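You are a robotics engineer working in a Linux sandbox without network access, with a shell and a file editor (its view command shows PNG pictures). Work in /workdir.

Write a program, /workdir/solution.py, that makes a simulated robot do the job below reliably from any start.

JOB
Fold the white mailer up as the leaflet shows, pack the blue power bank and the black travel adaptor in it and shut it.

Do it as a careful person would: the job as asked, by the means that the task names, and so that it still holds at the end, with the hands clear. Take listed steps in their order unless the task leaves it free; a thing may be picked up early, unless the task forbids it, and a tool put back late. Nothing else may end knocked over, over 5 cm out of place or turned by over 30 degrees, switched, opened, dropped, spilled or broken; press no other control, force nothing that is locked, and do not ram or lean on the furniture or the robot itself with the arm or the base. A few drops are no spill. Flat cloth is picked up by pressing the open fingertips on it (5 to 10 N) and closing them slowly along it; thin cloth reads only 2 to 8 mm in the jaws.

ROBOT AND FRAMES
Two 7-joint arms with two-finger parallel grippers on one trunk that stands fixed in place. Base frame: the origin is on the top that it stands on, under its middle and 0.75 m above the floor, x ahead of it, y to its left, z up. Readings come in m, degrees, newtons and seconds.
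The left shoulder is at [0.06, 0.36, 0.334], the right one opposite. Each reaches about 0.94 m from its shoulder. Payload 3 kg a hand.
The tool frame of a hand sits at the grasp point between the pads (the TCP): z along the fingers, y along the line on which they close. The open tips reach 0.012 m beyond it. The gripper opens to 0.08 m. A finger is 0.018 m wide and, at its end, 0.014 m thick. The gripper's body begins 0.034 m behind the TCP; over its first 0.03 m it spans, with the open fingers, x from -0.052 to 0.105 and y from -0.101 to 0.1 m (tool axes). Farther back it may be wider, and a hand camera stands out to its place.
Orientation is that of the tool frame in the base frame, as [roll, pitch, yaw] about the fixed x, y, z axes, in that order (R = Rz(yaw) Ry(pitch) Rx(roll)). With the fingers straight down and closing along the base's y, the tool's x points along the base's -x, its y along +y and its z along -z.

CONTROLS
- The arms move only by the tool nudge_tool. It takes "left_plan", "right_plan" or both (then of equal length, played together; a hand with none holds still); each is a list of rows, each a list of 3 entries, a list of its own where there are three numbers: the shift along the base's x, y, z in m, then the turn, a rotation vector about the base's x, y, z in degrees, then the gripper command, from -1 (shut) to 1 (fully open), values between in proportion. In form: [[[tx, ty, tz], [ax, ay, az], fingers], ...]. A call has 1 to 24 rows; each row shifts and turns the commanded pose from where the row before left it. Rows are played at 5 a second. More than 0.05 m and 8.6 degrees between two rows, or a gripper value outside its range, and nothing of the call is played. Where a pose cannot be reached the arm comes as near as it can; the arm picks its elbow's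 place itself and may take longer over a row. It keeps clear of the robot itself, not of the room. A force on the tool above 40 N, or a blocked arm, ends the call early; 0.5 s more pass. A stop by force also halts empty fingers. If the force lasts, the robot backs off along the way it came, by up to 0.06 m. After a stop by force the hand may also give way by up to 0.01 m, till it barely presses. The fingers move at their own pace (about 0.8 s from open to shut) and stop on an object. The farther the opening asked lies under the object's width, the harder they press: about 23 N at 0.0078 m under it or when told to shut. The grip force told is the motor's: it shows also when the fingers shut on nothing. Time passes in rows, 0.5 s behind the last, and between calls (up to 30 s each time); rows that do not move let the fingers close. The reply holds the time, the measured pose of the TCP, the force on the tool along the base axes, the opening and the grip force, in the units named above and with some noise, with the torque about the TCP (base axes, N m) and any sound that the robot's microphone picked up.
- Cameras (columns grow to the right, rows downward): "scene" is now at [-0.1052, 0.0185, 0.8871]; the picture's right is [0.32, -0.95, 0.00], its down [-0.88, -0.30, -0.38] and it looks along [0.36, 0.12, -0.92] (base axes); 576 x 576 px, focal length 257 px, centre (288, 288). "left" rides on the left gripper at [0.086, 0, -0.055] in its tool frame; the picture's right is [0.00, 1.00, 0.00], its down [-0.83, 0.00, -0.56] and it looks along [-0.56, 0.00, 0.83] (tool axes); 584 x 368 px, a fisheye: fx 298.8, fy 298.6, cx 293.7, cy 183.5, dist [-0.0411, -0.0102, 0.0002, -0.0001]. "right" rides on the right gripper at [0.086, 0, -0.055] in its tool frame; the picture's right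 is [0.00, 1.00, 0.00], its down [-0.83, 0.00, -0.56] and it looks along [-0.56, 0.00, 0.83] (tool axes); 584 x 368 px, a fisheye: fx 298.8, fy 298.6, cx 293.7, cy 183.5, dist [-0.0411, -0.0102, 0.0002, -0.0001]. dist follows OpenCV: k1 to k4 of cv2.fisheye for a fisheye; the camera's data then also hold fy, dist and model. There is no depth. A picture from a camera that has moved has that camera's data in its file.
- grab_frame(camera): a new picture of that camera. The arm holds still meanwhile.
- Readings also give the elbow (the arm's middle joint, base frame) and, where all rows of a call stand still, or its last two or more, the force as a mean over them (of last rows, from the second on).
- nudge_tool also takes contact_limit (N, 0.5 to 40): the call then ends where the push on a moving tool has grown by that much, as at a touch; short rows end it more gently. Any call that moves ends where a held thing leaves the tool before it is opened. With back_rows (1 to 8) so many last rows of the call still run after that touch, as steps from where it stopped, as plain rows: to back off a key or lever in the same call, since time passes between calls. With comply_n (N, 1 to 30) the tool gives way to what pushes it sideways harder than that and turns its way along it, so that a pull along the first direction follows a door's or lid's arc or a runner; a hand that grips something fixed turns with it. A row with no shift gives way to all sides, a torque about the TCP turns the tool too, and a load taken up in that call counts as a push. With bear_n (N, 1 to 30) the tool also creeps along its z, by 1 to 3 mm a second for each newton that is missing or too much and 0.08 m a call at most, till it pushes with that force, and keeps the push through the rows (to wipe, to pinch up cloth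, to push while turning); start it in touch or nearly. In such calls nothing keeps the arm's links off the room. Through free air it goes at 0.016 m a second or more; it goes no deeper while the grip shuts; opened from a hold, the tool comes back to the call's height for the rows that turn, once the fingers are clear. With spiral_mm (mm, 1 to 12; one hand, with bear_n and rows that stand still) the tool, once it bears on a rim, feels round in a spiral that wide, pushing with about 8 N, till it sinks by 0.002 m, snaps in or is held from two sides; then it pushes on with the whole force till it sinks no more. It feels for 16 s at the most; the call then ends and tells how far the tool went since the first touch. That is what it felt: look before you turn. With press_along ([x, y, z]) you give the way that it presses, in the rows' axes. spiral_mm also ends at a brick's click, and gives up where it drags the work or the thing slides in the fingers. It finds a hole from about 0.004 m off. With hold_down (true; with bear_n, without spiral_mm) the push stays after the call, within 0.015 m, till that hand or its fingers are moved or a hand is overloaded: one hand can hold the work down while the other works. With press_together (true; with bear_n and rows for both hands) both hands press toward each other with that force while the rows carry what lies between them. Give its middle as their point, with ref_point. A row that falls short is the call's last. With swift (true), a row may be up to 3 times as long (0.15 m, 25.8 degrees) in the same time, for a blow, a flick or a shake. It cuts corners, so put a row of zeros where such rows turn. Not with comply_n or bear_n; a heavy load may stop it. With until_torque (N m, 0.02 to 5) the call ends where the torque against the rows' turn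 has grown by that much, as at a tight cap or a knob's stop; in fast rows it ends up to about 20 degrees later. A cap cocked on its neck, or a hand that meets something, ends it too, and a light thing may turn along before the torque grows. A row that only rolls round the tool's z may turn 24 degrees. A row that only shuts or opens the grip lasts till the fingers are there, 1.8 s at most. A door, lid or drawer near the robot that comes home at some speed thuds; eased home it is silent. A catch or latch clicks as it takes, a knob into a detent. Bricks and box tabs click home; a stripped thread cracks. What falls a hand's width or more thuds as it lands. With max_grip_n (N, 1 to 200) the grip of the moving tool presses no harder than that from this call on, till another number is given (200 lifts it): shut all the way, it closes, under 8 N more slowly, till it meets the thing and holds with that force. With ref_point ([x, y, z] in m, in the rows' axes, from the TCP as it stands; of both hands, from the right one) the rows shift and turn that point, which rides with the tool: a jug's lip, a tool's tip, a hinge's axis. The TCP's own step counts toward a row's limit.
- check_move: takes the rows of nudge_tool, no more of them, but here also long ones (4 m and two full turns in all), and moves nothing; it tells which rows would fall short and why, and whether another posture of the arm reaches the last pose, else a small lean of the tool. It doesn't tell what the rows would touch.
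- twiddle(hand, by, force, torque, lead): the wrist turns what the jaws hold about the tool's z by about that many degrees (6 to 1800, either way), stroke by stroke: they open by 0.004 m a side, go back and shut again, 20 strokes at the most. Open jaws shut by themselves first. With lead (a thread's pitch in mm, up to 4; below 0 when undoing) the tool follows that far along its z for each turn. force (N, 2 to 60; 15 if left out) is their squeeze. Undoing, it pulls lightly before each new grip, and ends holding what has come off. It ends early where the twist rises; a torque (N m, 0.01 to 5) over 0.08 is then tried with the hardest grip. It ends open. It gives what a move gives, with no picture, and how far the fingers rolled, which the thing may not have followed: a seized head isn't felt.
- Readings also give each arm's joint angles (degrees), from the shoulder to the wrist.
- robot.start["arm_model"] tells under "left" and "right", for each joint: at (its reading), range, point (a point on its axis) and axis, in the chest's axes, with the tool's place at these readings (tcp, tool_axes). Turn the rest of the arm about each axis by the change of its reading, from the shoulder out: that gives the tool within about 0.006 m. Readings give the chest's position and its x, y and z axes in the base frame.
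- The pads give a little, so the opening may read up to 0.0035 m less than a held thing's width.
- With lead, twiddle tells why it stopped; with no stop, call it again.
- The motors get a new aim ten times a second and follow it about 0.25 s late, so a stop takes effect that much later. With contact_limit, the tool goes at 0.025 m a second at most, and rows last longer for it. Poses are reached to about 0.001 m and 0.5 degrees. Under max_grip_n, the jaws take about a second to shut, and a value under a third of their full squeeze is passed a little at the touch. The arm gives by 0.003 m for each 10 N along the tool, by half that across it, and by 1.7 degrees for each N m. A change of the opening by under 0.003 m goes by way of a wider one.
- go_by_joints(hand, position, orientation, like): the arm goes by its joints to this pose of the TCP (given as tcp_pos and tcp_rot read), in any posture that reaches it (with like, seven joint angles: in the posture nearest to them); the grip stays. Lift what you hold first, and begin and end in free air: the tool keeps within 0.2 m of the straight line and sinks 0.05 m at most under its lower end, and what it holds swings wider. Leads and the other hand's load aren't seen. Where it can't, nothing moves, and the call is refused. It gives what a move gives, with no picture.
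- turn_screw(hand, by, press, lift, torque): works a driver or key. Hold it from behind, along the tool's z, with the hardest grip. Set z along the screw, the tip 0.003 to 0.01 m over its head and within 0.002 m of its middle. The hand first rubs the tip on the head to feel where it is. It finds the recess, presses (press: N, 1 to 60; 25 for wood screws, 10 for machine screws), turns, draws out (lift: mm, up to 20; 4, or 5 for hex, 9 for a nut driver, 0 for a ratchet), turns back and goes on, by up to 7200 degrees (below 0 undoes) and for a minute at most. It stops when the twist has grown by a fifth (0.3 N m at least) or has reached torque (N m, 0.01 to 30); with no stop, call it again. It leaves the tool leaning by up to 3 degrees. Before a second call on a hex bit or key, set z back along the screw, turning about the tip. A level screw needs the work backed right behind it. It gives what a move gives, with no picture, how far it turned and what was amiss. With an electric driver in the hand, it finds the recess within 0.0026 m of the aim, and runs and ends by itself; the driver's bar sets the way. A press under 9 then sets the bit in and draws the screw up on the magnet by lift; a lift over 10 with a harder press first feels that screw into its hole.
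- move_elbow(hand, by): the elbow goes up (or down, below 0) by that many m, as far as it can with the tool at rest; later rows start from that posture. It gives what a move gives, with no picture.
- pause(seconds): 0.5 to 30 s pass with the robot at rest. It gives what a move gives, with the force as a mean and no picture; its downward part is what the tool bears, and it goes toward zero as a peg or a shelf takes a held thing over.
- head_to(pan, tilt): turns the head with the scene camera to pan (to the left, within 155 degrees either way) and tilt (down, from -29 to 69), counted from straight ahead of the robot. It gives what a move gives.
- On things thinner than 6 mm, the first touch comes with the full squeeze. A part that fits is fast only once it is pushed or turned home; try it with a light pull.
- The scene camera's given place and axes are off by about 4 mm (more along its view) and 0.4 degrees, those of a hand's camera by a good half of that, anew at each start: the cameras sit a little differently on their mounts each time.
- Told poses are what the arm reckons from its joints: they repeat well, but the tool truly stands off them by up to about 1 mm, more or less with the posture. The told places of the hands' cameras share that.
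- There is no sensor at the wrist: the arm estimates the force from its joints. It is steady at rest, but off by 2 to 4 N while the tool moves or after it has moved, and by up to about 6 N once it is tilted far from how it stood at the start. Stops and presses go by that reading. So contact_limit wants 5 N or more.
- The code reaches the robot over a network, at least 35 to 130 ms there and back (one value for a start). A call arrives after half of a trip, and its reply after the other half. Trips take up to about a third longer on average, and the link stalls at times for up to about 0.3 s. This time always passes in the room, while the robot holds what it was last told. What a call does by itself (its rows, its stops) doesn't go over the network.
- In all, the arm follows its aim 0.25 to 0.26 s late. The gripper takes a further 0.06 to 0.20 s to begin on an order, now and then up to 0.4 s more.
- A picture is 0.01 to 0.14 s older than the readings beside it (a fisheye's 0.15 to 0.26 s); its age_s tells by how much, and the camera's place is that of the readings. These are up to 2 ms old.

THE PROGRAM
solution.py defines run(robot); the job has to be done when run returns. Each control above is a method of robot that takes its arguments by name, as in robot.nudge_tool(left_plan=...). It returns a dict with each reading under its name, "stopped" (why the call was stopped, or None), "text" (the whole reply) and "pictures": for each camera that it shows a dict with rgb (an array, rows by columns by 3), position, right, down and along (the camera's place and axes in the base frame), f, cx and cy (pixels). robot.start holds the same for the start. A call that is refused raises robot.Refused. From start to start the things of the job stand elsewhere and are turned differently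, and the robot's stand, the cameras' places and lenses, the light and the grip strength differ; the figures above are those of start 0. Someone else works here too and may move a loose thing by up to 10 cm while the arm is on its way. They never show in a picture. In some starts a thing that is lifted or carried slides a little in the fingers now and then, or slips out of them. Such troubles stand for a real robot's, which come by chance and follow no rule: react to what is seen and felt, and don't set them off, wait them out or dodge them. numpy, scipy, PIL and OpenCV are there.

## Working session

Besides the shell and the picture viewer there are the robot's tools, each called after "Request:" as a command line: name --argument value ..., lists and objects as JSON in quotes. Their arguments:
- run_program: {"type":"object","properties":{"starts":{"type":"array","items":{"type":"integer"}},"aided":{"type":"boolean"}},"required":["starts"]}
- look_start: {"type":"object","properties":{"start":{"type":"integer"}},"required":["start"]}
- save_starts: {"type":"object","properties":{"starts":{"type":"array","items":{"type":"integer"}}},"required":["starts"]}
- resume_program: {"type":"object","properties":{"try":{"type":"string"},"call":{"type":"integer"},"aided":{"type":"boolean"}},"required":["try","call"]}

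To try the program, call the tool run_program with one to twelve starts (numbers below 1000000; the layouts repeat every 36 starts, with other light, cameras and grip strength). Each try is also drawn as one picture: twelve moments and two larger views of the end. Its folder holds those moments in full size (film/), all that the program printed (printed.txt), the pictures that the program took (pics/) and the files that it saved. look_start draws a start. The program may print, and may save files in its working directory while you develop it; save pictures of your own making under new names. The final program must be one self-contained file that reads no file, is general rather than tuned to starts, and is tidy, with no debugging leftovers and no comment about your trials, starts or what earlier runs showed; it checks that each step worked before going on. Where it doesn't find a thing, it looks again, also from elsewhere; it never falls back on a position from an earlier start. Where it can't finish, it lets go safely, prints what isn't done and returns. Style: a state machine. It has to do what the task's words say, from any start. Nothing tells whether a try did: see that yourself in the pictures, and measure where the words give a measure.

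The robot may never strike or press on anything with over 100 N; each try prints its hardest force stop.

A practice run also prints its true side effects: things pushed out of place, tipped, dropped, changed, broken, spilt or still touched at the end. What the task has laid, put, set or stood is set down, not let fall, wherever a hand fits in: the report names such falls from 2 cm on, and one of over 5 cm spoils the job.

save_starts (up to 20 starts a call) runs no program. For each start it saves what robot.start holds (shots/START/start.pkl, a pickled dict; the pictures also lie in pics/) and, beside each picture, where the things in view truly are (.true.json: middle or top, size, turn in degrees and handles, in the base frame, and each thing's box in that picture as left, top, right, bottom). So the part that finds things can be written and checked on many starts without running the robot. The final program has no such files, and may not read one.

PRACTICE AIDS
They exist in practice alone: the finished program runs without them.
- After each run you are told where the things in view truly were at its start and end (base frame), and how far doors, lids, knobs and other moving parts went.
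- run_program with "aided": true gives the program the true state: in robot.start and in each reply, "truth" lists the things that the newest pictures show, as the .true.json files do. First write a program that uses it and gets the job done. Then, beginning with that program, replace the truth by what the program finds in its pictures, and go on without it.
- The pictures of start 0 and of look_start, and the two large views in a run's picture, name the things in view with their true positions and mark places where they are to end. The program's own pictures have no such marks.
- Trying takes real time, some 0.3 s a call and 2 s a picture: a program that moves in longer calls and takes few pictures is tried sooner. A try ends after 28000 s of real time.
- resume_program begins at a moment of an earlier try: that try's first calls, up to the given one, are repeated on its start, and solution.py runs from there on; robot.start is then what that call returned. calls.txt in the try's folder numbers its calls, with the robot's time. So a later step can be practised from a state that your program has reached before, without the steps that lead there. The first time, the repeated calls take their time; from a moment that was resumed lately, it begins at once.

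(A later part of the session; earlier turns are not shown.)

```bash
cd /workdir; cat dev/src/i_job.py dev/src/f_items.py
```

```text
# ---------------------------------------------------------------------------- the job

class Job:
    """A state machine. A state looks first: it works and stays till its goal is seen, and then names the next."""

    # State: what it brings about, and how often it may be entered.
    STATES = {
        "survey": ("finding the things", 3),
        "clear": ("making room", 9),
        "lay_out": ("laying the blank out", 36),
        "tuck": ("creasing the tuck flap", 6),
        "wings": ("folding the lid's wings", 10),
        "back": ("folding the back wall", 5),
        "front": ("folding the front wall", 9),
        "left_ears": ("turning the left ears in", 7),
        "right_ears": ("turning the right ears in", 7),
        "right_side": ("locking the right side", 7),
        "left_side": ("locking the left side", 6),
        "pack": ("packing the power bank and the adaptor", 14),
        "lid": ("shutting the lid", 10),
    }

    def __init__(self, rig, eyes):
        self.rig, self.eyes = rig, eyes
        self.handler, self.slider, self.folder = Handler(rig, eyes), Slider(rig, eyes), Folder(rig, eyes)
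        self.squeezed_twice = []

    def run(self, state="survey"):
        visits = dict.fromkeys(self.STATES, 0)
        while state != "done" and visits[state] < self.STATES[state][1]:
            visits[state] += 1
            try:
                state = getattr(self, state)() or state
            except (Trouble, self.rig.robot.Refused) as trouble:
                print("While %s: %s." % (self.STATES[state][0], trouble))
                self.rig.let_go("right", "left")
        try:
            self.rig.rest(*HANDS)
        except Trouble as trouble:
            print("While drawing back: %s." % trouble)
        left = list(self.STATES)[list(self.STATES).index(state):] if state != "done" else []
        print("Not done: %s." % ", ".join(self.STATES[name][0] for name in left) if left else "Done.")

    def survey(self):
        self.eyes.survey()
        return "clear"

    def clear(self):
        for item in ITEMS:
            if in_the_way(item, self.eyes.item(item)):
                return self.handler.put_aside(item)
        return "lay_out"

    def lay_out(self):
        place = self.eyes.blank()
        if any(in_the_way(item, self.eyes.item(item)) for item in ITEMS):
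            return "clear"
        if abs(place.x - FLAT_PLACE.x) > 0.009 or not near(place, FLAT_PLACE, 0.02, 3.4):
            return self.slider.slide(place, FLAT_PLACE)
        self.eyes.calibrate()
        return "tuck"

    def tuck(self):
        shape = self.eyes.look()
        if shape.angles["tuck"] > 40:
            return "wings"
        if not near(shape.place, FLAT_PLACE, 0.03, 7):
            return "lay_out"
        return self.folder.crease_tuck(shape)

    def wings(self):
        shape = self.eyes.look()
        hands = [hand for hand in HANDS if shape.angles[hand + " wing"] < 82]
        if not hands:
            return "back"
        if near(shape.place, WING_PLACE, 0.022, 8):
            return self.folder.crease_wings(shape, hands)
        if shape.angles["right wing"] > 75:
            return self.folder.carry(shape, WING_PLACE)
        if abs(wrap(shape.place.yaw - WING_PLACE.yaw)) < 6:
            return self.slider.drag(shape.place, WING_PLACE.at() - shape.place.at())
        return self.slider.slide(shape.place, WING_PLACE)

    def back(self):
        shape = self.eyes.look()
        if shape.angles["back"] > 62:
            return "front"
        return self.folder.crease_back(shape)

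    def front(self):
        shape = self.eyes.look()
        if shape.angles["front"] > 70:
            return "left_ears"
        if not near(shape.place, SIDE_PLACE["left"], 0.02, 4):
            return self.folder.carry(shape, SIDE_PLACE["left"])
        return self.folder.crease_front(shape)

    def ears(self, hand, following):
        shape = self.eyes.look()
        walls = [wall for wall in ("front", "back") if shape.angles["%s %s ear" % (hand, wall)] < 76]
        if not walls:
            self.eyes.fast += of(hand, ("front ear", "back ear"))
            return following
        if not near(shape.place, SIDE_PLACE[hand], 0.02, 4):
            return self.folder.carry(shape, SIDE_PLACE[hand])
        return self.folder.turn_ears(shape, hand, walls)

    def left_ears(self):
        return self.ears("left", "right_ears")

    def right_ears(self):
        return self.ears("right", "right_side")

    def check_lock(self, shape, hand, following):
        """A side that stands is locked if both its tabs were heard, or if it still stands after a second squeeze."""
        if self.rig.clicks < 2 and hand not in self.squeezed_twice:
            self.squeezed_twice.append(hand)
            return self.folder.squeeze_again(shape, hand)
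        self.eyes.fast += of(hand, LOCKED)
        return following

    def right_side(self):
        shape = self.eyes.look()
        if shape.angles["right outer"] > 80:
            return self.check_lock(shape, "right", "left_side")
        if not near(shape.place, SIDE_PLACE["right"], 0.02, 4):
            return self.folder.carry(shape, SIDE_PLACE["right"])
        return self.folder.fold_right_side(shape)

    def left_side(self):
        shape = self.eyes.look()
        if shape.angles["left outer"] > 80:
            return self.check_lock(shape, "left", "pack")
        return self.folder.fold_left_side(shape)

    def pack(self):
        shape = self.eyes.look()
        inside = self.eyes.packed()
        if len(inside) == len(ITEMS):
            return "lid"
        if not near(shape.place, PACK_PLACE, 0.02, 6):
            return self.folder.carry(shape, PACK_PLACE)
        item = next(item for item in ITEMS if item not in inside)
        side = -np.sign(sum(inside.values()) + 1e-6)
        return self.handler.pack(item, shape.place, side * (0.026 if item == BANK else 0.03))

    def lid(self):
        shape = self.eyes.look()
        if shape.angles["back"] + shape.angles["lid"] > 152 and self.eyes.look_at_lid() > 175:
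            return "done"
        if shape.angles["back"] + shape.angles["lid"] < 75 and not near(shape.place, PACK_PLACE, 0.025, 10):
            return self.folder.carry(shape, PACK_PLACE)
        return self.folder.work_lid(self.eyes.shape)


def run(robot):
    rig = Rig(robot)
    Job(rig, Eyes(rig)).run()


# ---------------------------------------------------------------------------- handling the two items

Grasp = namedtuple("Grasp", "hand R")
ASIDE = 0.42  # An item that far to the side is clear of the folding.


def in_the_way(item, place):
    return (footprint(item, place)[:, 1] * np.sign(place.y)).min() < (0.345 if place.y > 0 else 0.315)


class Handler:
    """Picks the items up and sets them down."""

    def __init__(self, rig, eyes):
        self.rig, self.eyes = rig, eyes

    def grasps(self, item, place, leans=(0,), skews=(0,)):
        """The grasps on two flat sides that the arms reach with ease, the most upright first."""
        options = []
        for hand in HANDS:
            radius = np.linalg.norm(place.at() - FOOT[hand])
            for turn in range(90, 450, 360 // item.ways):
                for skew in skews:
                    for lean in leans:
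                        yaw = place.yaw + turn + skew
                        if radius < 0.75:
                            options.append((lean + 1.5 * abs(skew) + 25 * (radius > 0.45) - turn % 180 / 90,
                                            Grasp(hand, attitude(yaw, lean, yaw))))
        for _, grasp in sorted(options, key=lambda option: option[0]):
            if self.rig.can_work(grasp.hand, tip_over(place.at(), 0.004, grasp.R)):
                yield grasp

    def parking(self, item, grasp):
        """The pose that sets an item down at the side of the table, where an upright hand gets it again; or None."""
        rig, room, hand = self.rig, self.eyes.room_for(item), grasp.hand
        start = polar(hand, tip_over(self.eyes.places[item].at(), 0.03, grasp.R))

        def wrist_is_free(pose):
            wrist = balls(hand, posture(hand, pose))[WRIST_BALLS]
            return ((room.distance(wrist) > wrist[:, 3]) | (wrist[:, 2] - wrist[:, 3] > 0.28)).all()

        def way_is_free(pose):
            return all(rig.ease(hand, from_polar(hand, values)) > -0.3 for values in np.linspace(start, polar(hand, pose), 5)[1:-1])

        spots = Room.cells()[::2, ::2].reshape(-1, 2)
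        radius = np.linalg.norm(spots - FOOT[hand][:2], axis=1)
        margin = np.minimum(room.distance(spots) - 0.02, room.inside(spots))
        cost = np.abs(radius - 0.38) + 4 * np.maximum(0.09 - margin, 0)
        usable = np.flatnonzero((margin > 0.06) & (radius > 0.345) & (radius < 0.6) & (spots[:, 0] > 0.1)
                                & (spots[:, 1] * SIDE[hand] > ASIDE))
        lean = math.degrees(math.acos(min(1, -grasp.R[2, 2])))
        cramped = None
        for spot in spots[usable[np.argsort(cost[usable])[:20]]]:
            for yaw in (bearing(spot - FOOT[hand][:2]), 90 * SIDE[hand], 0, -40 * SIDE[hand]):
                pose = tip_over(spot, 0.004, attitude(yaw, lean, yaw))
                if rig.ease(hand, pose) > 0.3 and rig.can_work(hand, tip_over(spot, 0.004, attitude(yaw))) and way_is_free(pose):
                    if wrist_is_free(pose):
                        return pose
                    cramped = cramped or pose
        return cramped

    def draw_out(self, item, place):
        """Drags an item that no grasp reaches away from the nearer arm's foot, by a fingertip on its top."""
        rig = self.rig
        nearer = min(HANDS, key=lambda name: np.linalg.norm(place.at() - FOOT[name]))
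        outward = bearing(place.at() - FOOT[nearer])
        way = 0.07 * heading(outward * 0.4)
        for hand, lean, share in itertools.product((nearer, OTHER[nearer]), (25, 35, 45, 58), (1, 0.7, 0.4, 0)):
            start = tip_over(place.at(), item.height, attitude(share * outward, lean, share * outward))
            if rig.can_work(hand, start, shifted(start, way)):
                rig.rest(OTHER[hand])
                rig.hover(hand, start, 0)
                rig.descend({hand: start}, 0.004)
                rig.by(hand, -0.0065 * UP, step=0.0015)
                rig.by(hand, way, step=0.005)
                rig.leave(hand)
                self.eyes.item_near(item, place.moved(way), hand)
                return
        raise Trouble("the %s is out of reach" % item.name)

    def holds(self, grasp):
        return 0.043 < self.rig.gap(grasp.hand) < 0.067

    def check_grip(self, item, grasp):
        if not self.holds(grasp):
            self.eyes.forget(item)
            raise Trouble("the %s slipped out of the fingers" % item.name)

    def pick(self, item, place, grasp, height):
        """Grips an item with the fingertips at a height and lifts it a little; gives the pose of the grip."""
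        rig, hand = self.rig, grasp.hand
        over = tip_over(place.at(), item.height + 0.06, grasp.R)
        rig.rest(OTHER[hand])
        rig.hover(hand, over, OPEN)
        rig.descend({hand: over}, 0)
        seen = self.eyes.item_near(item, place, hand)
        if np.linalg.norm(seen.at() - place.at()) > 0.02 or abs(seen.yaw - place.yaw) > 12:
            raise Trouble("the %s lies elsewhere now" % item.name)
        R = about(UP, seen.yaw - place.yaw) @ grasp.R
        rig.must({hand: tip_over(seen.at(), item.height + 0.01, R)}, step=0.025)
        if rig.feel(hand, tip_over(seen.at(), height, R), step=0.004, limit=8):
            raise Trouble("a finger came down on the %s" % item.name)
        rig.grip(hand, 0, max_grip_n=200)
        if not (self.holds(grasp) and rig.by(hand, 0.02 * UP, step=0.01) and self.holds(grasp)):
            self.set_down(grasp, tip_over(seen.at(), height, R))
            raise Trouble("the fingers did not get the %s" % item.name)
        return tip_over(seen.at(), height, R)

    def carry(self, item, grasp, goal, low):
        """Takes an item round the arm's foot, low and over the table, so that a slip does no harm."""
        rig, room, hand = self.rig, self.eyes.room_for(item, only_tall=True), grasp.hand
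        way = np.linspace(polar(hand, rig.aim[hand]), polar(hand, goal), 21)
        for values in way[1:-1]:
            while values[1] > 0.245 and room.inside(FOOT[hand] + values[1] * heading(values[0])) < 0.045:
                values[1] -= 0.005
            values[5] = max(values[5], 170 * (0.31 - values[1]))
        near_things = room.distance(np.array([from_polar(hand, values).p for values in way])) < 0.11
        way[:, 2] = low + TIP + np.where(np.convolve(near_things, np.ones(3), "same") > 0, 0.09, 0.02)
        rig.must({hand: [from_polar(hand, values) for values in way]}, step=0.025)
        self.check_grip(item, grasp)

    def set_down(self, grasp, pose):
        rig, hand = self.rig, grasp.hand
        rig.move({hand: shifted(pose, 0.015 * UP)}, step=0.015)
        rig.feel(hand, shifted(pose, -0.002 * UP), step=0.003, limit=7)
        rig.grip(hand, OPEN)
        rig.leave(hand, over=0.04)

    def take(self, item, place, grasp, height, onward):
        """Picks an item up and goes on with it; if that fails, what the fingers still hold is put back."""
        origin = self.pick(item, place, grasp, height)
        try:
            onward()
        except Trouble:
            if self.holds(grasp):
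                self.carry(item, grasp, origin, height)
                self.set_down(grasp, origin)
            raise

    def put_aside(self, item):
        place = self.eyes.item(item)
        for grasp in self.grasps(item, place, (0, 14, 28, 40), (0, -15, 15)):
            goal = self.parking(item, grasp)
            if goal:
                self.take(item, place, grasp, 0.004, lambda: self.carry(item, grasp, goal, 0.004))
                self.set_down(grasp, goal)
                self.eyes.item_near(item, Place(*goal.p[:2], bearing(goal.R[:, 1])), grasp.hand)
                return
        self.draw_out(item, place)

    def pack(self, item, box, X):
        """Lowers an item into the mailer till the hand's body meets the rim, a finger's width over the bottom."""
        rig, place, height = self.rig, self.eyes.item(item), 0.012
        grasp = next(self.grasps(item, place), None)
        if grasp is None:
            self.put_aside(item)
            return
        hand, R = grasp.hand, attitude(box.yaw + 90)
        beside, over = (tip_over(point, 0.09 + height, R) for point in (box.at(-SIDE[hand] * 0.16, 0.01), box.at(X, 0.004)))

        def put_in():
            self.carry(item, grasp, beside, height)
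            rig.must({hand: [beside, over]}, step=0.025)
            self.check_grip(item, grasp)
            if rig.feel(hand, tip_over(box.at(X, 0.004), 0.038, R), step=0.008, limit=8) and rig.pose(hand).p[2] > 0.075:
                rig.must({hand: [over, beside]}, step=0.02)
                raise Trouble("the %s met the rim" % item.name)

        self.take(item, place, grasp, height, put_in)
        rig.feel(hand, tip_over(box.at(X, 0.004), 0.028, R))
        rig.grip(hand, rig.gap(hand) + 0.008)
        rig.dwell(1)
        rig.leave(hand, over=0.06)
        self.eyes.forget(item)
```

```bash
cd /workdir; cat dev/src/d3_find.py dev/src/c_blank.py; cat tmp/r1.py
```

```text
# ---------------------------------------------------------------------------- finding things on the table

TABLE_SIZE = vec(0.84, 1.55)
COMPASS = turned(vec(1, 0), np.arange(0, 360, 15))


def disc(radius):
    return cv2.getStructuringElement(cv2.MORPH_ELLIPSE, (2 * radius + 1, 2 * radius + 1))


def grown(mask, radius):
    return cv2.dilate(mask.astype(np.uint8), disc(radius)) > 0


def wood_colour(views):
    """Blueness, greenness and brightness of the table top, as these pictures show it."""
    points = np.array([(x, y, 0) for x in np.arange(-0.08, 0.33, 0.01) for y in np.arange(-0.33, 0.55, 0.01)])
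    colours = []
    for view in views:
        pixels = view.project(points)
        colours.append(view.colours(pixels[view.shows(pixels)]))
    colours = np.vstack(colours)
    return np.median(colours[np.abs(colours[:, 0] - np.percentile(colours[:, 0], 30)) < 0.1], 0)


def top_view(views):
    """The colours on the map's cells, against that of the wood, and which cells are seen."""
    cells = np.dstack([Room.cells(), np.zeros(Room.SHAPE)])
    colours, weights = 0, 0
    for view in views:
        pixels, offsets = view.project(cells), view.frame()[0] - cells
        distance = np.linalg.norm(offsets, axis=-1)
        weight = view.shows(pixels) * (offsets[..., 2] > 0.35 * distance) * offsets[..., 2] / distance ** 3
        colours, weights = colours + weight[..., None] * (view.colours(pixels) - view.wood), weights + weight
    return (colours / np.maximum(weights, 1e-9)[..., None]).astype(np.float32), weights > 0


def find_table(colours, seen):
    """The bounds of the rectangle that has wood just inside its border and none just outside."""
    woodiness = np.exp(-(np.minimum(colours / (0.25, 0.07, 0.35), (9, 9, 0)) ** 2).sum(-1)).astype(np.float32)
    woodiness = np.pad((woodiness - 0.5) * seen, 40)
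    rows, columns = np.round(TABLE_SIZE / Room.CELL).astype(int)
    border = np.pad(np.pad(np.zeros((rows - 6, columns - 6)), 3, constant_values=1), 3, constant_values=-1)
    scores = cv2.matchTemplate(woodiness.astype(np.float32), border.astype(np.float32), cv2.TM_CCORR)
    index = np.moveaxis(np.indices(scores.shape), 0, -1)
    corners = Room.CORNER + (index + 3 - 40 - 0.5) * Room.CELL
    scores[~((corners < (0, -0.38)) & (corners + TABLE_SIZE > (0.2, 0.38))).all(-1)] = -np.inf
    x, y = corners[np.unravel_index(scores.argmax(), scores.shape)]
    return x, x + TABLE_SIZE[0], y, y + TABLE_SIZE[1]


def find_clutter(colours, seen, room, known):
    """The cells with other things on them: those of a strong colour, and the less clear ones next to these."""
    on_table = (room.inside(Room.cells()) > 0.012) & ~known
    blue, green, bright = np.moveaxis(colours, -1, 0)
    strong = on_table & seen & ((np.abs(blue + 0.25 * np.maximum(bright, 0)) > 0.27) | (np.abs(green) > 0.1) | (bright < -0.8))
    strong = cv2.morphologyEx((strong | on_table & ~seen & grown(strong, 4)).astype(np.uint8), cv2.MORPH_OPEN, disc(4))
    weak = on_table & grown(strong, 7) & (~seen | (np.abs(blue) > 0.14) | (np.abs(green) > 0.05) | (bright < -0.28))
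    return cv2.morphologyEx(weak.astype(np.uint8), cv2.MORPH_CLOSE, disc(4)) > 0


def find_blank(views, room):
    """The flat blank's place and the share of its edges that are seen there."""
    colours, seen = top_view(views)
    seen &= (room.inside(Room.cells()) > -0.06) & ~room.clutter
    card = np.clip(np.minimum((colours[..., 0] - 0.17) / 0.1, (colours[..., 2] + 0.35) / 0.1), -1, 1) * seen
    guesses = []
    for yaw in range(0, 360, 4):
        inside = np.zeros((71, 71), np.uint8)
        corners = turned(OUTLINE - MIDDLE, yaw) / Room.CELL + 35
        cv2.fillPoly(inside, [np.round(16 * corners[:, ::-1]).astype(np.int32)], 1, shift=4)
        scores = cv2.filter2D(card, -1, 3 * inside.astype(np.float32) - 2 * grown(inside, 2), borderType=cv2.BORDER_CONSTANT)
        middle = Room.cells()[np.unravel_index(scores.argmax(), scores.shape)]
        guesses.append((scores.max(), *(middle - turned(MIDDLE, yaw)), yaw))
    fits = []
    for _, *place in sorted(guesses)[-4:]:
        state = refine(views, as_state(Shape(place, FLAT)), (9, 7, 5, 3, 2, 2))
        found, due = support(views, state[None], np.flatnonzero(RIMS.cut))
        fits.append((found[0] / (due[0] + 10), Place(state[0], state[1], wrap(state[2]))))
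    return max(fits)[::-1]


def item_masks(view, item):
    """The pixels that have an item's colour, for a few guesses at how it is lit."""
    blue, green, bright = view.blueness - view.wood[0], view.greenness - view.wood[1], view.brightness - view.wood[2]
    if item == BANK:
        return [(blue > limit) & (green < 0.15) for limit in (0.7, 0.95)]
    grey = (blue < 0.85) & (green < 0.05)
    dark = [grey & (blue > 0.3 + 0.35 * limit) & (bright < limit) for limit in (-0.35, -0.6, -0.85, -1.1)]
    glossy = dark[2] | grey & (blue > 0.18)
    return dark + [glossy & grown(dark[2], 30)]


def blobs(view, mask):
    """The outlines of a mask's patches."""
    mask = cv2.morphologyEx((mask & (view.clear > 0)).astype(np.uint8), cv2.MORPH_OPEN, disc(1))
    outlines = cv2.findContours(cv2.morphologyEx(mask, cv2.MORPH_CLOSE, disc(2)), cv2.RETR_EXTERNAL, cv2.CHAIN_APPROX_NONE)[0]
    return [outline[:, 0].astype(np.float32) for outline in outlines if len(outline) > 25]


def fit_item(view, item, outline):
    """The place of an item that gives this outline, by how many m the two differ, and how many m a pixel spans."""
    top, eye = view.on_plane(outline, item.height), view.frame()[0]
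    distance = np.linalg.norm(top.mean(0) - eye)
    pixel = distance / view.picture["f"] * math.sqrt(distance / eye[2])
    reach = (top[:, :2] @ COMPASS.T).max(0) + 1.5 * pixel
    yaws = np.arange(0, 180, 0.5)
    corners = turned(footprint(item, Place(0, 0, 0))[None], yaws[:, None])
    middle = np.tile(top.mean(0)[:2], (len(yaws), 1))
    for _ in range(6):
        upper = middle[:, None] + corners
        both = np.concatenate([upper, upper + (eye[:2] - upper) * item.height / eye[2]], 1)
        errors = reach - (both @ COMPASS.T).max(1)
        middle += 2 * errors @ COMPASS / len(COMPASS)
    misfit = np.sqrt(errors.var(1) + 0.3 * errors.mean(1) ** 2)
    return Place(*middle[misfit.argmin()], yaws[misfit.argmin()]), misfit.min(), pixel


def find_item(item, views, room):
    """Where an item lies on the table, or None."""
    fits = []
    for view in views:
        inner = cv2.erode(view.clear, disc(2))
        for outline in (outline for mask in item_masks(view, item) for outline in blobs(view, mask)):
            top = view.on_plane(outline, item.height)
            area = cv2.contourArea(cv2.convexHull(top[:, :2].astype(np.float32))) / (item.width * item.length)
            cut_off = (view.sample(inner, outline) < 0.5).mean()
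            if 0.55 < area < 2.2 and cut_off < 0.3 and room.inside(top.mean(0)) > -0.01 and not room.littered(top.mean(0)):
                place, misfit, pixel = fit_item(view, item, outline)
                if misfit < 0.0032 + 0.4 * pixel:
                    fits.append((misfit + pixel + 0.01 * cut_off, place))
    return min(fits, default=(0, None))[1]


# ---------------------------------------------------------------------------- the blank and the room

# The mailer's frame: X along the front wall, Y from the middle of the bottom toward the lid.
CARD = 0.003
HALF_OUTLINE = np.array([
    (0.012, -0.134), (0.090, -0.134), (0.090, -0.132), (0.121, -0.130), (0.146, -0.116), (0.146, -0.0628),
    (0.166, -0.0628), (0.166, -0.0588), (0.243, -0.056), (0.243, 0.056), (0.166, 0.0588), (0.166, 0.0628),
    (0.146, 0.0628), (0.146, 0.116), (0.121, 0.130), (0.090, 0.132), (0.082, 0.137), (0.093, 0.138), (0.105, 0.144),
    (0.121, 0.157), (0.133, 0.170), (0.145, 0.187), (0.145, 0.224), (0.082, 0.246), (0.082, 0.253), (0.0765, 0.253),
    (0.0765, 0.298), (0.071, 0.312), (0.057, 0.318)])
OUTLINE = np.vstack([HALF_OUTLINE, HALF_OUTLINE[::-1] * (-1, 1)])
MIDDLE = vec(0, 0.061)
LID_HINGE = vec(0.063, 0.074)  # Y and height, once the walls stand.


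class Place(namedtuple("Place", "x y yaw")):
    """Where a thing lies on the table."""

    def at(self, X=0.0, Y=0.0, z=0.0):
        return vec(self.x, self.y, z) + X * heading(self.yaw) + Y * heading(self.yaw + 90)

    def spread(self, points):
        return turned(points, self.yaw) + (self.x, self.y)

    def moved(self, shift):
        return Place(self.x + shift[0], self.y + shift[1], self.yaw)


Item = namedtuple("Item", "name width length height ways")  # ways: from how many sides it can be gripped
BANK = Item("blue power bank", 0.054, 0.1, 0.022, 2)
ADAPTOR = Item("black travel adaptor", 0.05, 0.056, 0.026, 4)
ITEMS = (BANK, ADAPTOR)
Shape = namedtuple("Shape", "place angles")


def footprint(item, place):
    return place.spread(np.array([(-1, -1), (1, -1), (1, 1), (-1, 1)]) * (item.width / 2, item.length / 2))


class Room:
    """A map of the table: its bounds and what else lies on it."""

    CELL = 0.01
    CORNER = vec(-0.6, -1.2)
    SHAPE = (150, 240)

    def __init__(self, table, clutter):
        self.table = table
        self.clutter = clutter
        self.amid_clutter = cv2.erode(clutter.astype(np.uint8), np.ones((7, 7), np.uint8))
        self.update([])

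    @classmethod
    def cells(cls):
        return np.stack(np.indices(cls.SHAPE), -1) * cls.CELL + cls.CORNER

    def update(self, outlines):
        taken = self.clutter.astype(np.uint8)
        for outline in outlines:
            cv2.fillPoly(taken, [np.round((outline - self.CORNER) / self.CELL)[:, ::-1].astype(np.int32)], 1)
        self.free = self.CELL * (cv2.distanceTransform(1 - taken, cv2.DIST_L2, 5).clip(0, 100)
                                 - cv2.distanceTransform(taken, cv2.DIST_L2, 5))

    def walls(self):
        """The lowest and the highest x and y that the arms may take up: a wall may stand at the table's far edges."""
        x0, x1, y0, y1 = self.table
        return vec(-1, min(y0, -0.55)), vec(max(x1, 0.72) - 0.005, y1)

    def index(self, points):
        index = np.clip(np.round((points[..., :2] - self.CORNER) / self.CELL), 0, np.array(self.SHAPE) - 1).astype(int)
        return index[..., 0], index[..., 1]

    def distance(self, points):
        """From points to the nearest thing on the table."""
        return self.free[self.index(points)]

    def littered(self, point):
        return self.amid_clutter[self.index(point)]

    def inside(self, points):
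        """From points to the table's edge; below 0 beyond it."""
        x0, x1, y0, y1 = self.table
        x, y = points[..., 0], points[..., 1]
        return np.minimum(np.minimum(x - x0, x1 - x), np.minimum(y - y0, y1 - y))


# ---------------------------------------------------------------------------- planning how the flat blank slides

GYRATION = 0.15
PUSH_LENGTHS = vec(0.008, 0.016, 0.026, 0.04, 0.06, 0.08, 0.105, 0.13, 0.16, 0.19, 0.22, 0.25)
RIM = OUTLINE[[3, 4, 8, 9, 21, 22, 27, 28]]
RIM = np.vstack([RIM, RIM * (-1, 1), [(0, -0.134), (0, 0.318), (0.243, 0), (-0.243, 0)]]) - MIDDLE
Pushes = namedtuple("Pushes", "way turn shift tip")


def edge_pushes():
    """For seats of a fingertip round the blank and lengths of a push: how the blank and the tip move."""
    seats = []
    for a, b, count in (((0.035, -0.134), (0.095, -0.134), 3), ((0.146, -0.101), (0.146, -0.095), 1),
                        ((0.185, -0.058), (0.22, -0.057), 2), ((0.243, -0.035), (0.243, 0.035), 3),
                        ((0.22, 0.057), (0.185, 0.058), 2), ((0.146, 0.095), (0.146, 0.101), 1),
                        ((0.145, 0.205), (0.145, 0.21), 1), ((0.125, 0.231), (0.115, 0.2345), 1),
                        ((0.0765, 0.285), (0.0765, 0.29), 1), ((0.04, 0.318), (0.0, 0.318), 2)):
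        inward = heading(bearing(np.subtract(b, a)) + 90)[:2]
        seats += [(point - 0.012 * inward, inward, (-14, 0, 14)) for point in np.linspace(a, b, count)]
    for point, way, spread in (((0.158, -0.075), 135, 50), ((0.158, 0.075), -135, 50), ((0.127, 0.143), -174, 50),
                               ((0.089, 0.256), -145, 40)):
        seats.append((vec(*point), heading(way)[:2], np.linspace(-spread, spread, 5)))
    seats += [(point * (-1, 1), way * (-1, 1), slants) for point, way, slants in seats if point[0] > 1e-6]
    seat, way, force = np.array([(point - MIDDLE, way, turned(way, slant))
                                 for point, way, slants in seats for slant in slants]).transpose(1, 0, 2)
    spin = (seat[:, 0] * force[:, 1] - seat[:, 1] * force[:, 0]) / GYRATION ** 2
    spin[np.abs(spin) < 1e-3] = 1e-3
    speed = np.linalg.norm(force + spin[:, None] * turned(seat, 90), axis=1)
    turn = np.degrees((spin / speed)[:, None] * PUSH_LENGTHS)
    pole = (turned(force, 90) / spin[:, None])[:, None]
    shift = pole - turned(pole, turn)
    tip = np.concatenate([(seat - 0.03 * way)[:, None], seat[:, None], shift + turned(seat[:, None], turn)], 1)
    return Pushes(way, turn, shift, tip)


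PUSHES = edge_pushes()


def within_reach(hand, points, room):
    """Where an upright hand can work on the table."""
    radius = np.linalg.norm(points - FOOT[hand][:2], axis=-1)
    x, outward = points[..., 0], points[..., 1] * SIDE[hand]
    return ((radius > 0.32) & (radius < 0.72) & (x > np.where(outward > 0.15, 0.2, 0.15)) & (outward > -0.16)
            & (outward < 0.62) & (room.distance(points) > 0.035))


def plan_slide(place, goal, room):
    """The first move of a cheap series of pushes on the edge, which turn, and drags, which shift.

    Gives (None, shift, None) for a drag and (hand, path of the fingertip, bearing of its way in) for a push.
    """
    def middle(p):
        return np.r_[p.spread(MIDDLE), p.yaw]

    def risk(states):
        rim = states[:, None, :2] + turned(RIM[None], states[:, 2:])
        hit = np.maximum(0.02 - room.distance(rim).min(1), 0)
        overhang = np.maximum(-room.inside(rim).min(1) - 0.08, 0)
        return (hit / 0.015) ** 2 + (overhang / 0.04) ** 2

    start, end = middle(place), middle(goal)
    askew, way = abs(wrap(start[2] - end[2])), end[:2] - start[:2]
    if askew < 2 or askew < min(45, 250 * np.linalg.norm(way)) and risk(np.linspace(start, end, 4)[1:]).max() < 0.5:
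        return None, way, None
    spots = np.array([(x, y) for x in np.arange(0.11, 0.26, 0.035) for y in np.arange(-0.16, 0.17, 0.08)] + [end[:2]])
    states, cost, first = start[None], np.zeros(1), None
    best_cost, best_move = math.inf, None
    for _ in range(8):
        tips = states[:, None, None, :2] + turned(PUSHES.tip[None], states[:, 2][:, None, None])
        left, right = (np.logical_and.accumulate(within_reach(hand, tips, room), 2)[:, :, 2:] for hand in HANDS)
        i, j, k = np.nonzero(left | right)
        pushed = np.c_[states[i, :2] + turned(PUSHES.shift[j, k], states[i, 2]), states[i, 2] + PUSHES.turn[j, k]]
        risks = np.zeros(left.shape)
        risks[i, j, k] = risk(pushed)
        push_cost = cost[i] + 1 + np.maximum.accumulate(risks, 2)[i, j, k] + 0.6 * (PUSH_LENGTHS[k] / 0.25) ** 2
        use_right = right[i, j, k] & (~left[i, j, k] | (tips[i, j, 1, 1] + tips[i, j, k + 2, 1] > 0))
        m, n = np.indices((len(states), len(spots))).reshape(2, -1)
        dragged = np.c_[spots[n], states[m, 2]]
        way = np.linalg.norm((dragged - states[m])[:, :2], axis=1)
        drag_cost = (cost[m] + 0.7 + way / 0.1 + np.maximum(risk(dragged), risk((dragged + states[m]) / 2))
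                     + 10 * (way < 0.02))
        first = np.vstack([np.c_[j, k, use_right], np.c_[n, n * 0 - 1, n * 0]]) if first is None else first[np.r_[i, m]]
        states, cost = np.vstack([pushed, dragged]), np.r_[push_cost, drag_cost]
        askew = np.abs(wrap(states[:, 2] - end[2]))
        remainder = np.linalg.norm((states - end)[:, :2], axis=1) / 0.1
        total = cost + remainder + np.where(askew < 3.4, askew / 3.4, 50 + askew / 3)
        if total.min() < best_cost:
            best_cost, best_move = total.min(), first[total.argmin()]
        order = np.argsort(cost + 0.7 * remainder + askew / 17)[:3000]
        distinct = np.unique(np.round(states[order] / (0.03, 0.04, 11.5)).astype(int), axis=0, return_index=True)[1]
        keep = order[np.sort(distinct)[:30]]
        states, cost, first = states[keep], cost[keep], first[keep]
        if cost.min() + 1 > best_cost:
            break
    j, k, hand = best_move
    if k < 0:
        return None, spots[j] - start[:2], None
    return HANDS[hand], start[:2] + turned(PUSHES.tip[j, :k + 3], place.yaw), bearing(PUSHES.way[j]) + place.yaw
import os,sys
os.makedirs('/workdir/tmp/mock', exist_ok=True); os.chdir('/workdir/tmp/mock')
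m=open('/workdir/dev/mock.py').read(); exec(m[:m.index("class E:")])
import base64,zlib
for k in (38,55):
    S=pickle.load(open('/workdir/runs/072_start%d/snaps.pkl'%k,'rb')); n=max(S)
    rig=DevRig(Mock()); e=Eyes(rig); restore(rig,e,base64.b64encode(zlib.compress(pickle.dumps(S[n]))),n); H=Handler(rig,e)
    pl=e.places[ADAPTOR]; print(k,pl,e.places,rig.walls,np.linalg.norm(pl.at()-FOOT['left']))
    G=list(H.grasps(ADAPTOR,pl,(0,14,28,40),(0,-15,15))); print(len(G),[(g.hand,round(bearing(-g.R[:,0])),round(math.degrees(math.acos(-g.R[2,2])))) for g in G])
    print([H.parking(ADAPTOR,g) is not None for g in G])
    for turn in range(0,360,90):
        for lean in (0,14,28):
            R=attitude(pl.yaw+turn,lean,pl.yaw+turn); P=tip_over(pl.at(),0.004,R)
            print(turn,lean,[round(rig.ease('left',p),2) for p in (P,shifted(P,0.06*UP),above('left',P,HOVER))], None if posture('left',P) is None else np.round(posture('left',P)))
    cv2.imwrite('/workdir/tmp/clut%d.png'%k, cv2.resize((np.clip(e.room_for(ADAPTOR).free,0,0.2)*1200).astype(np.uint8),None,fx=3,fy=3))
```

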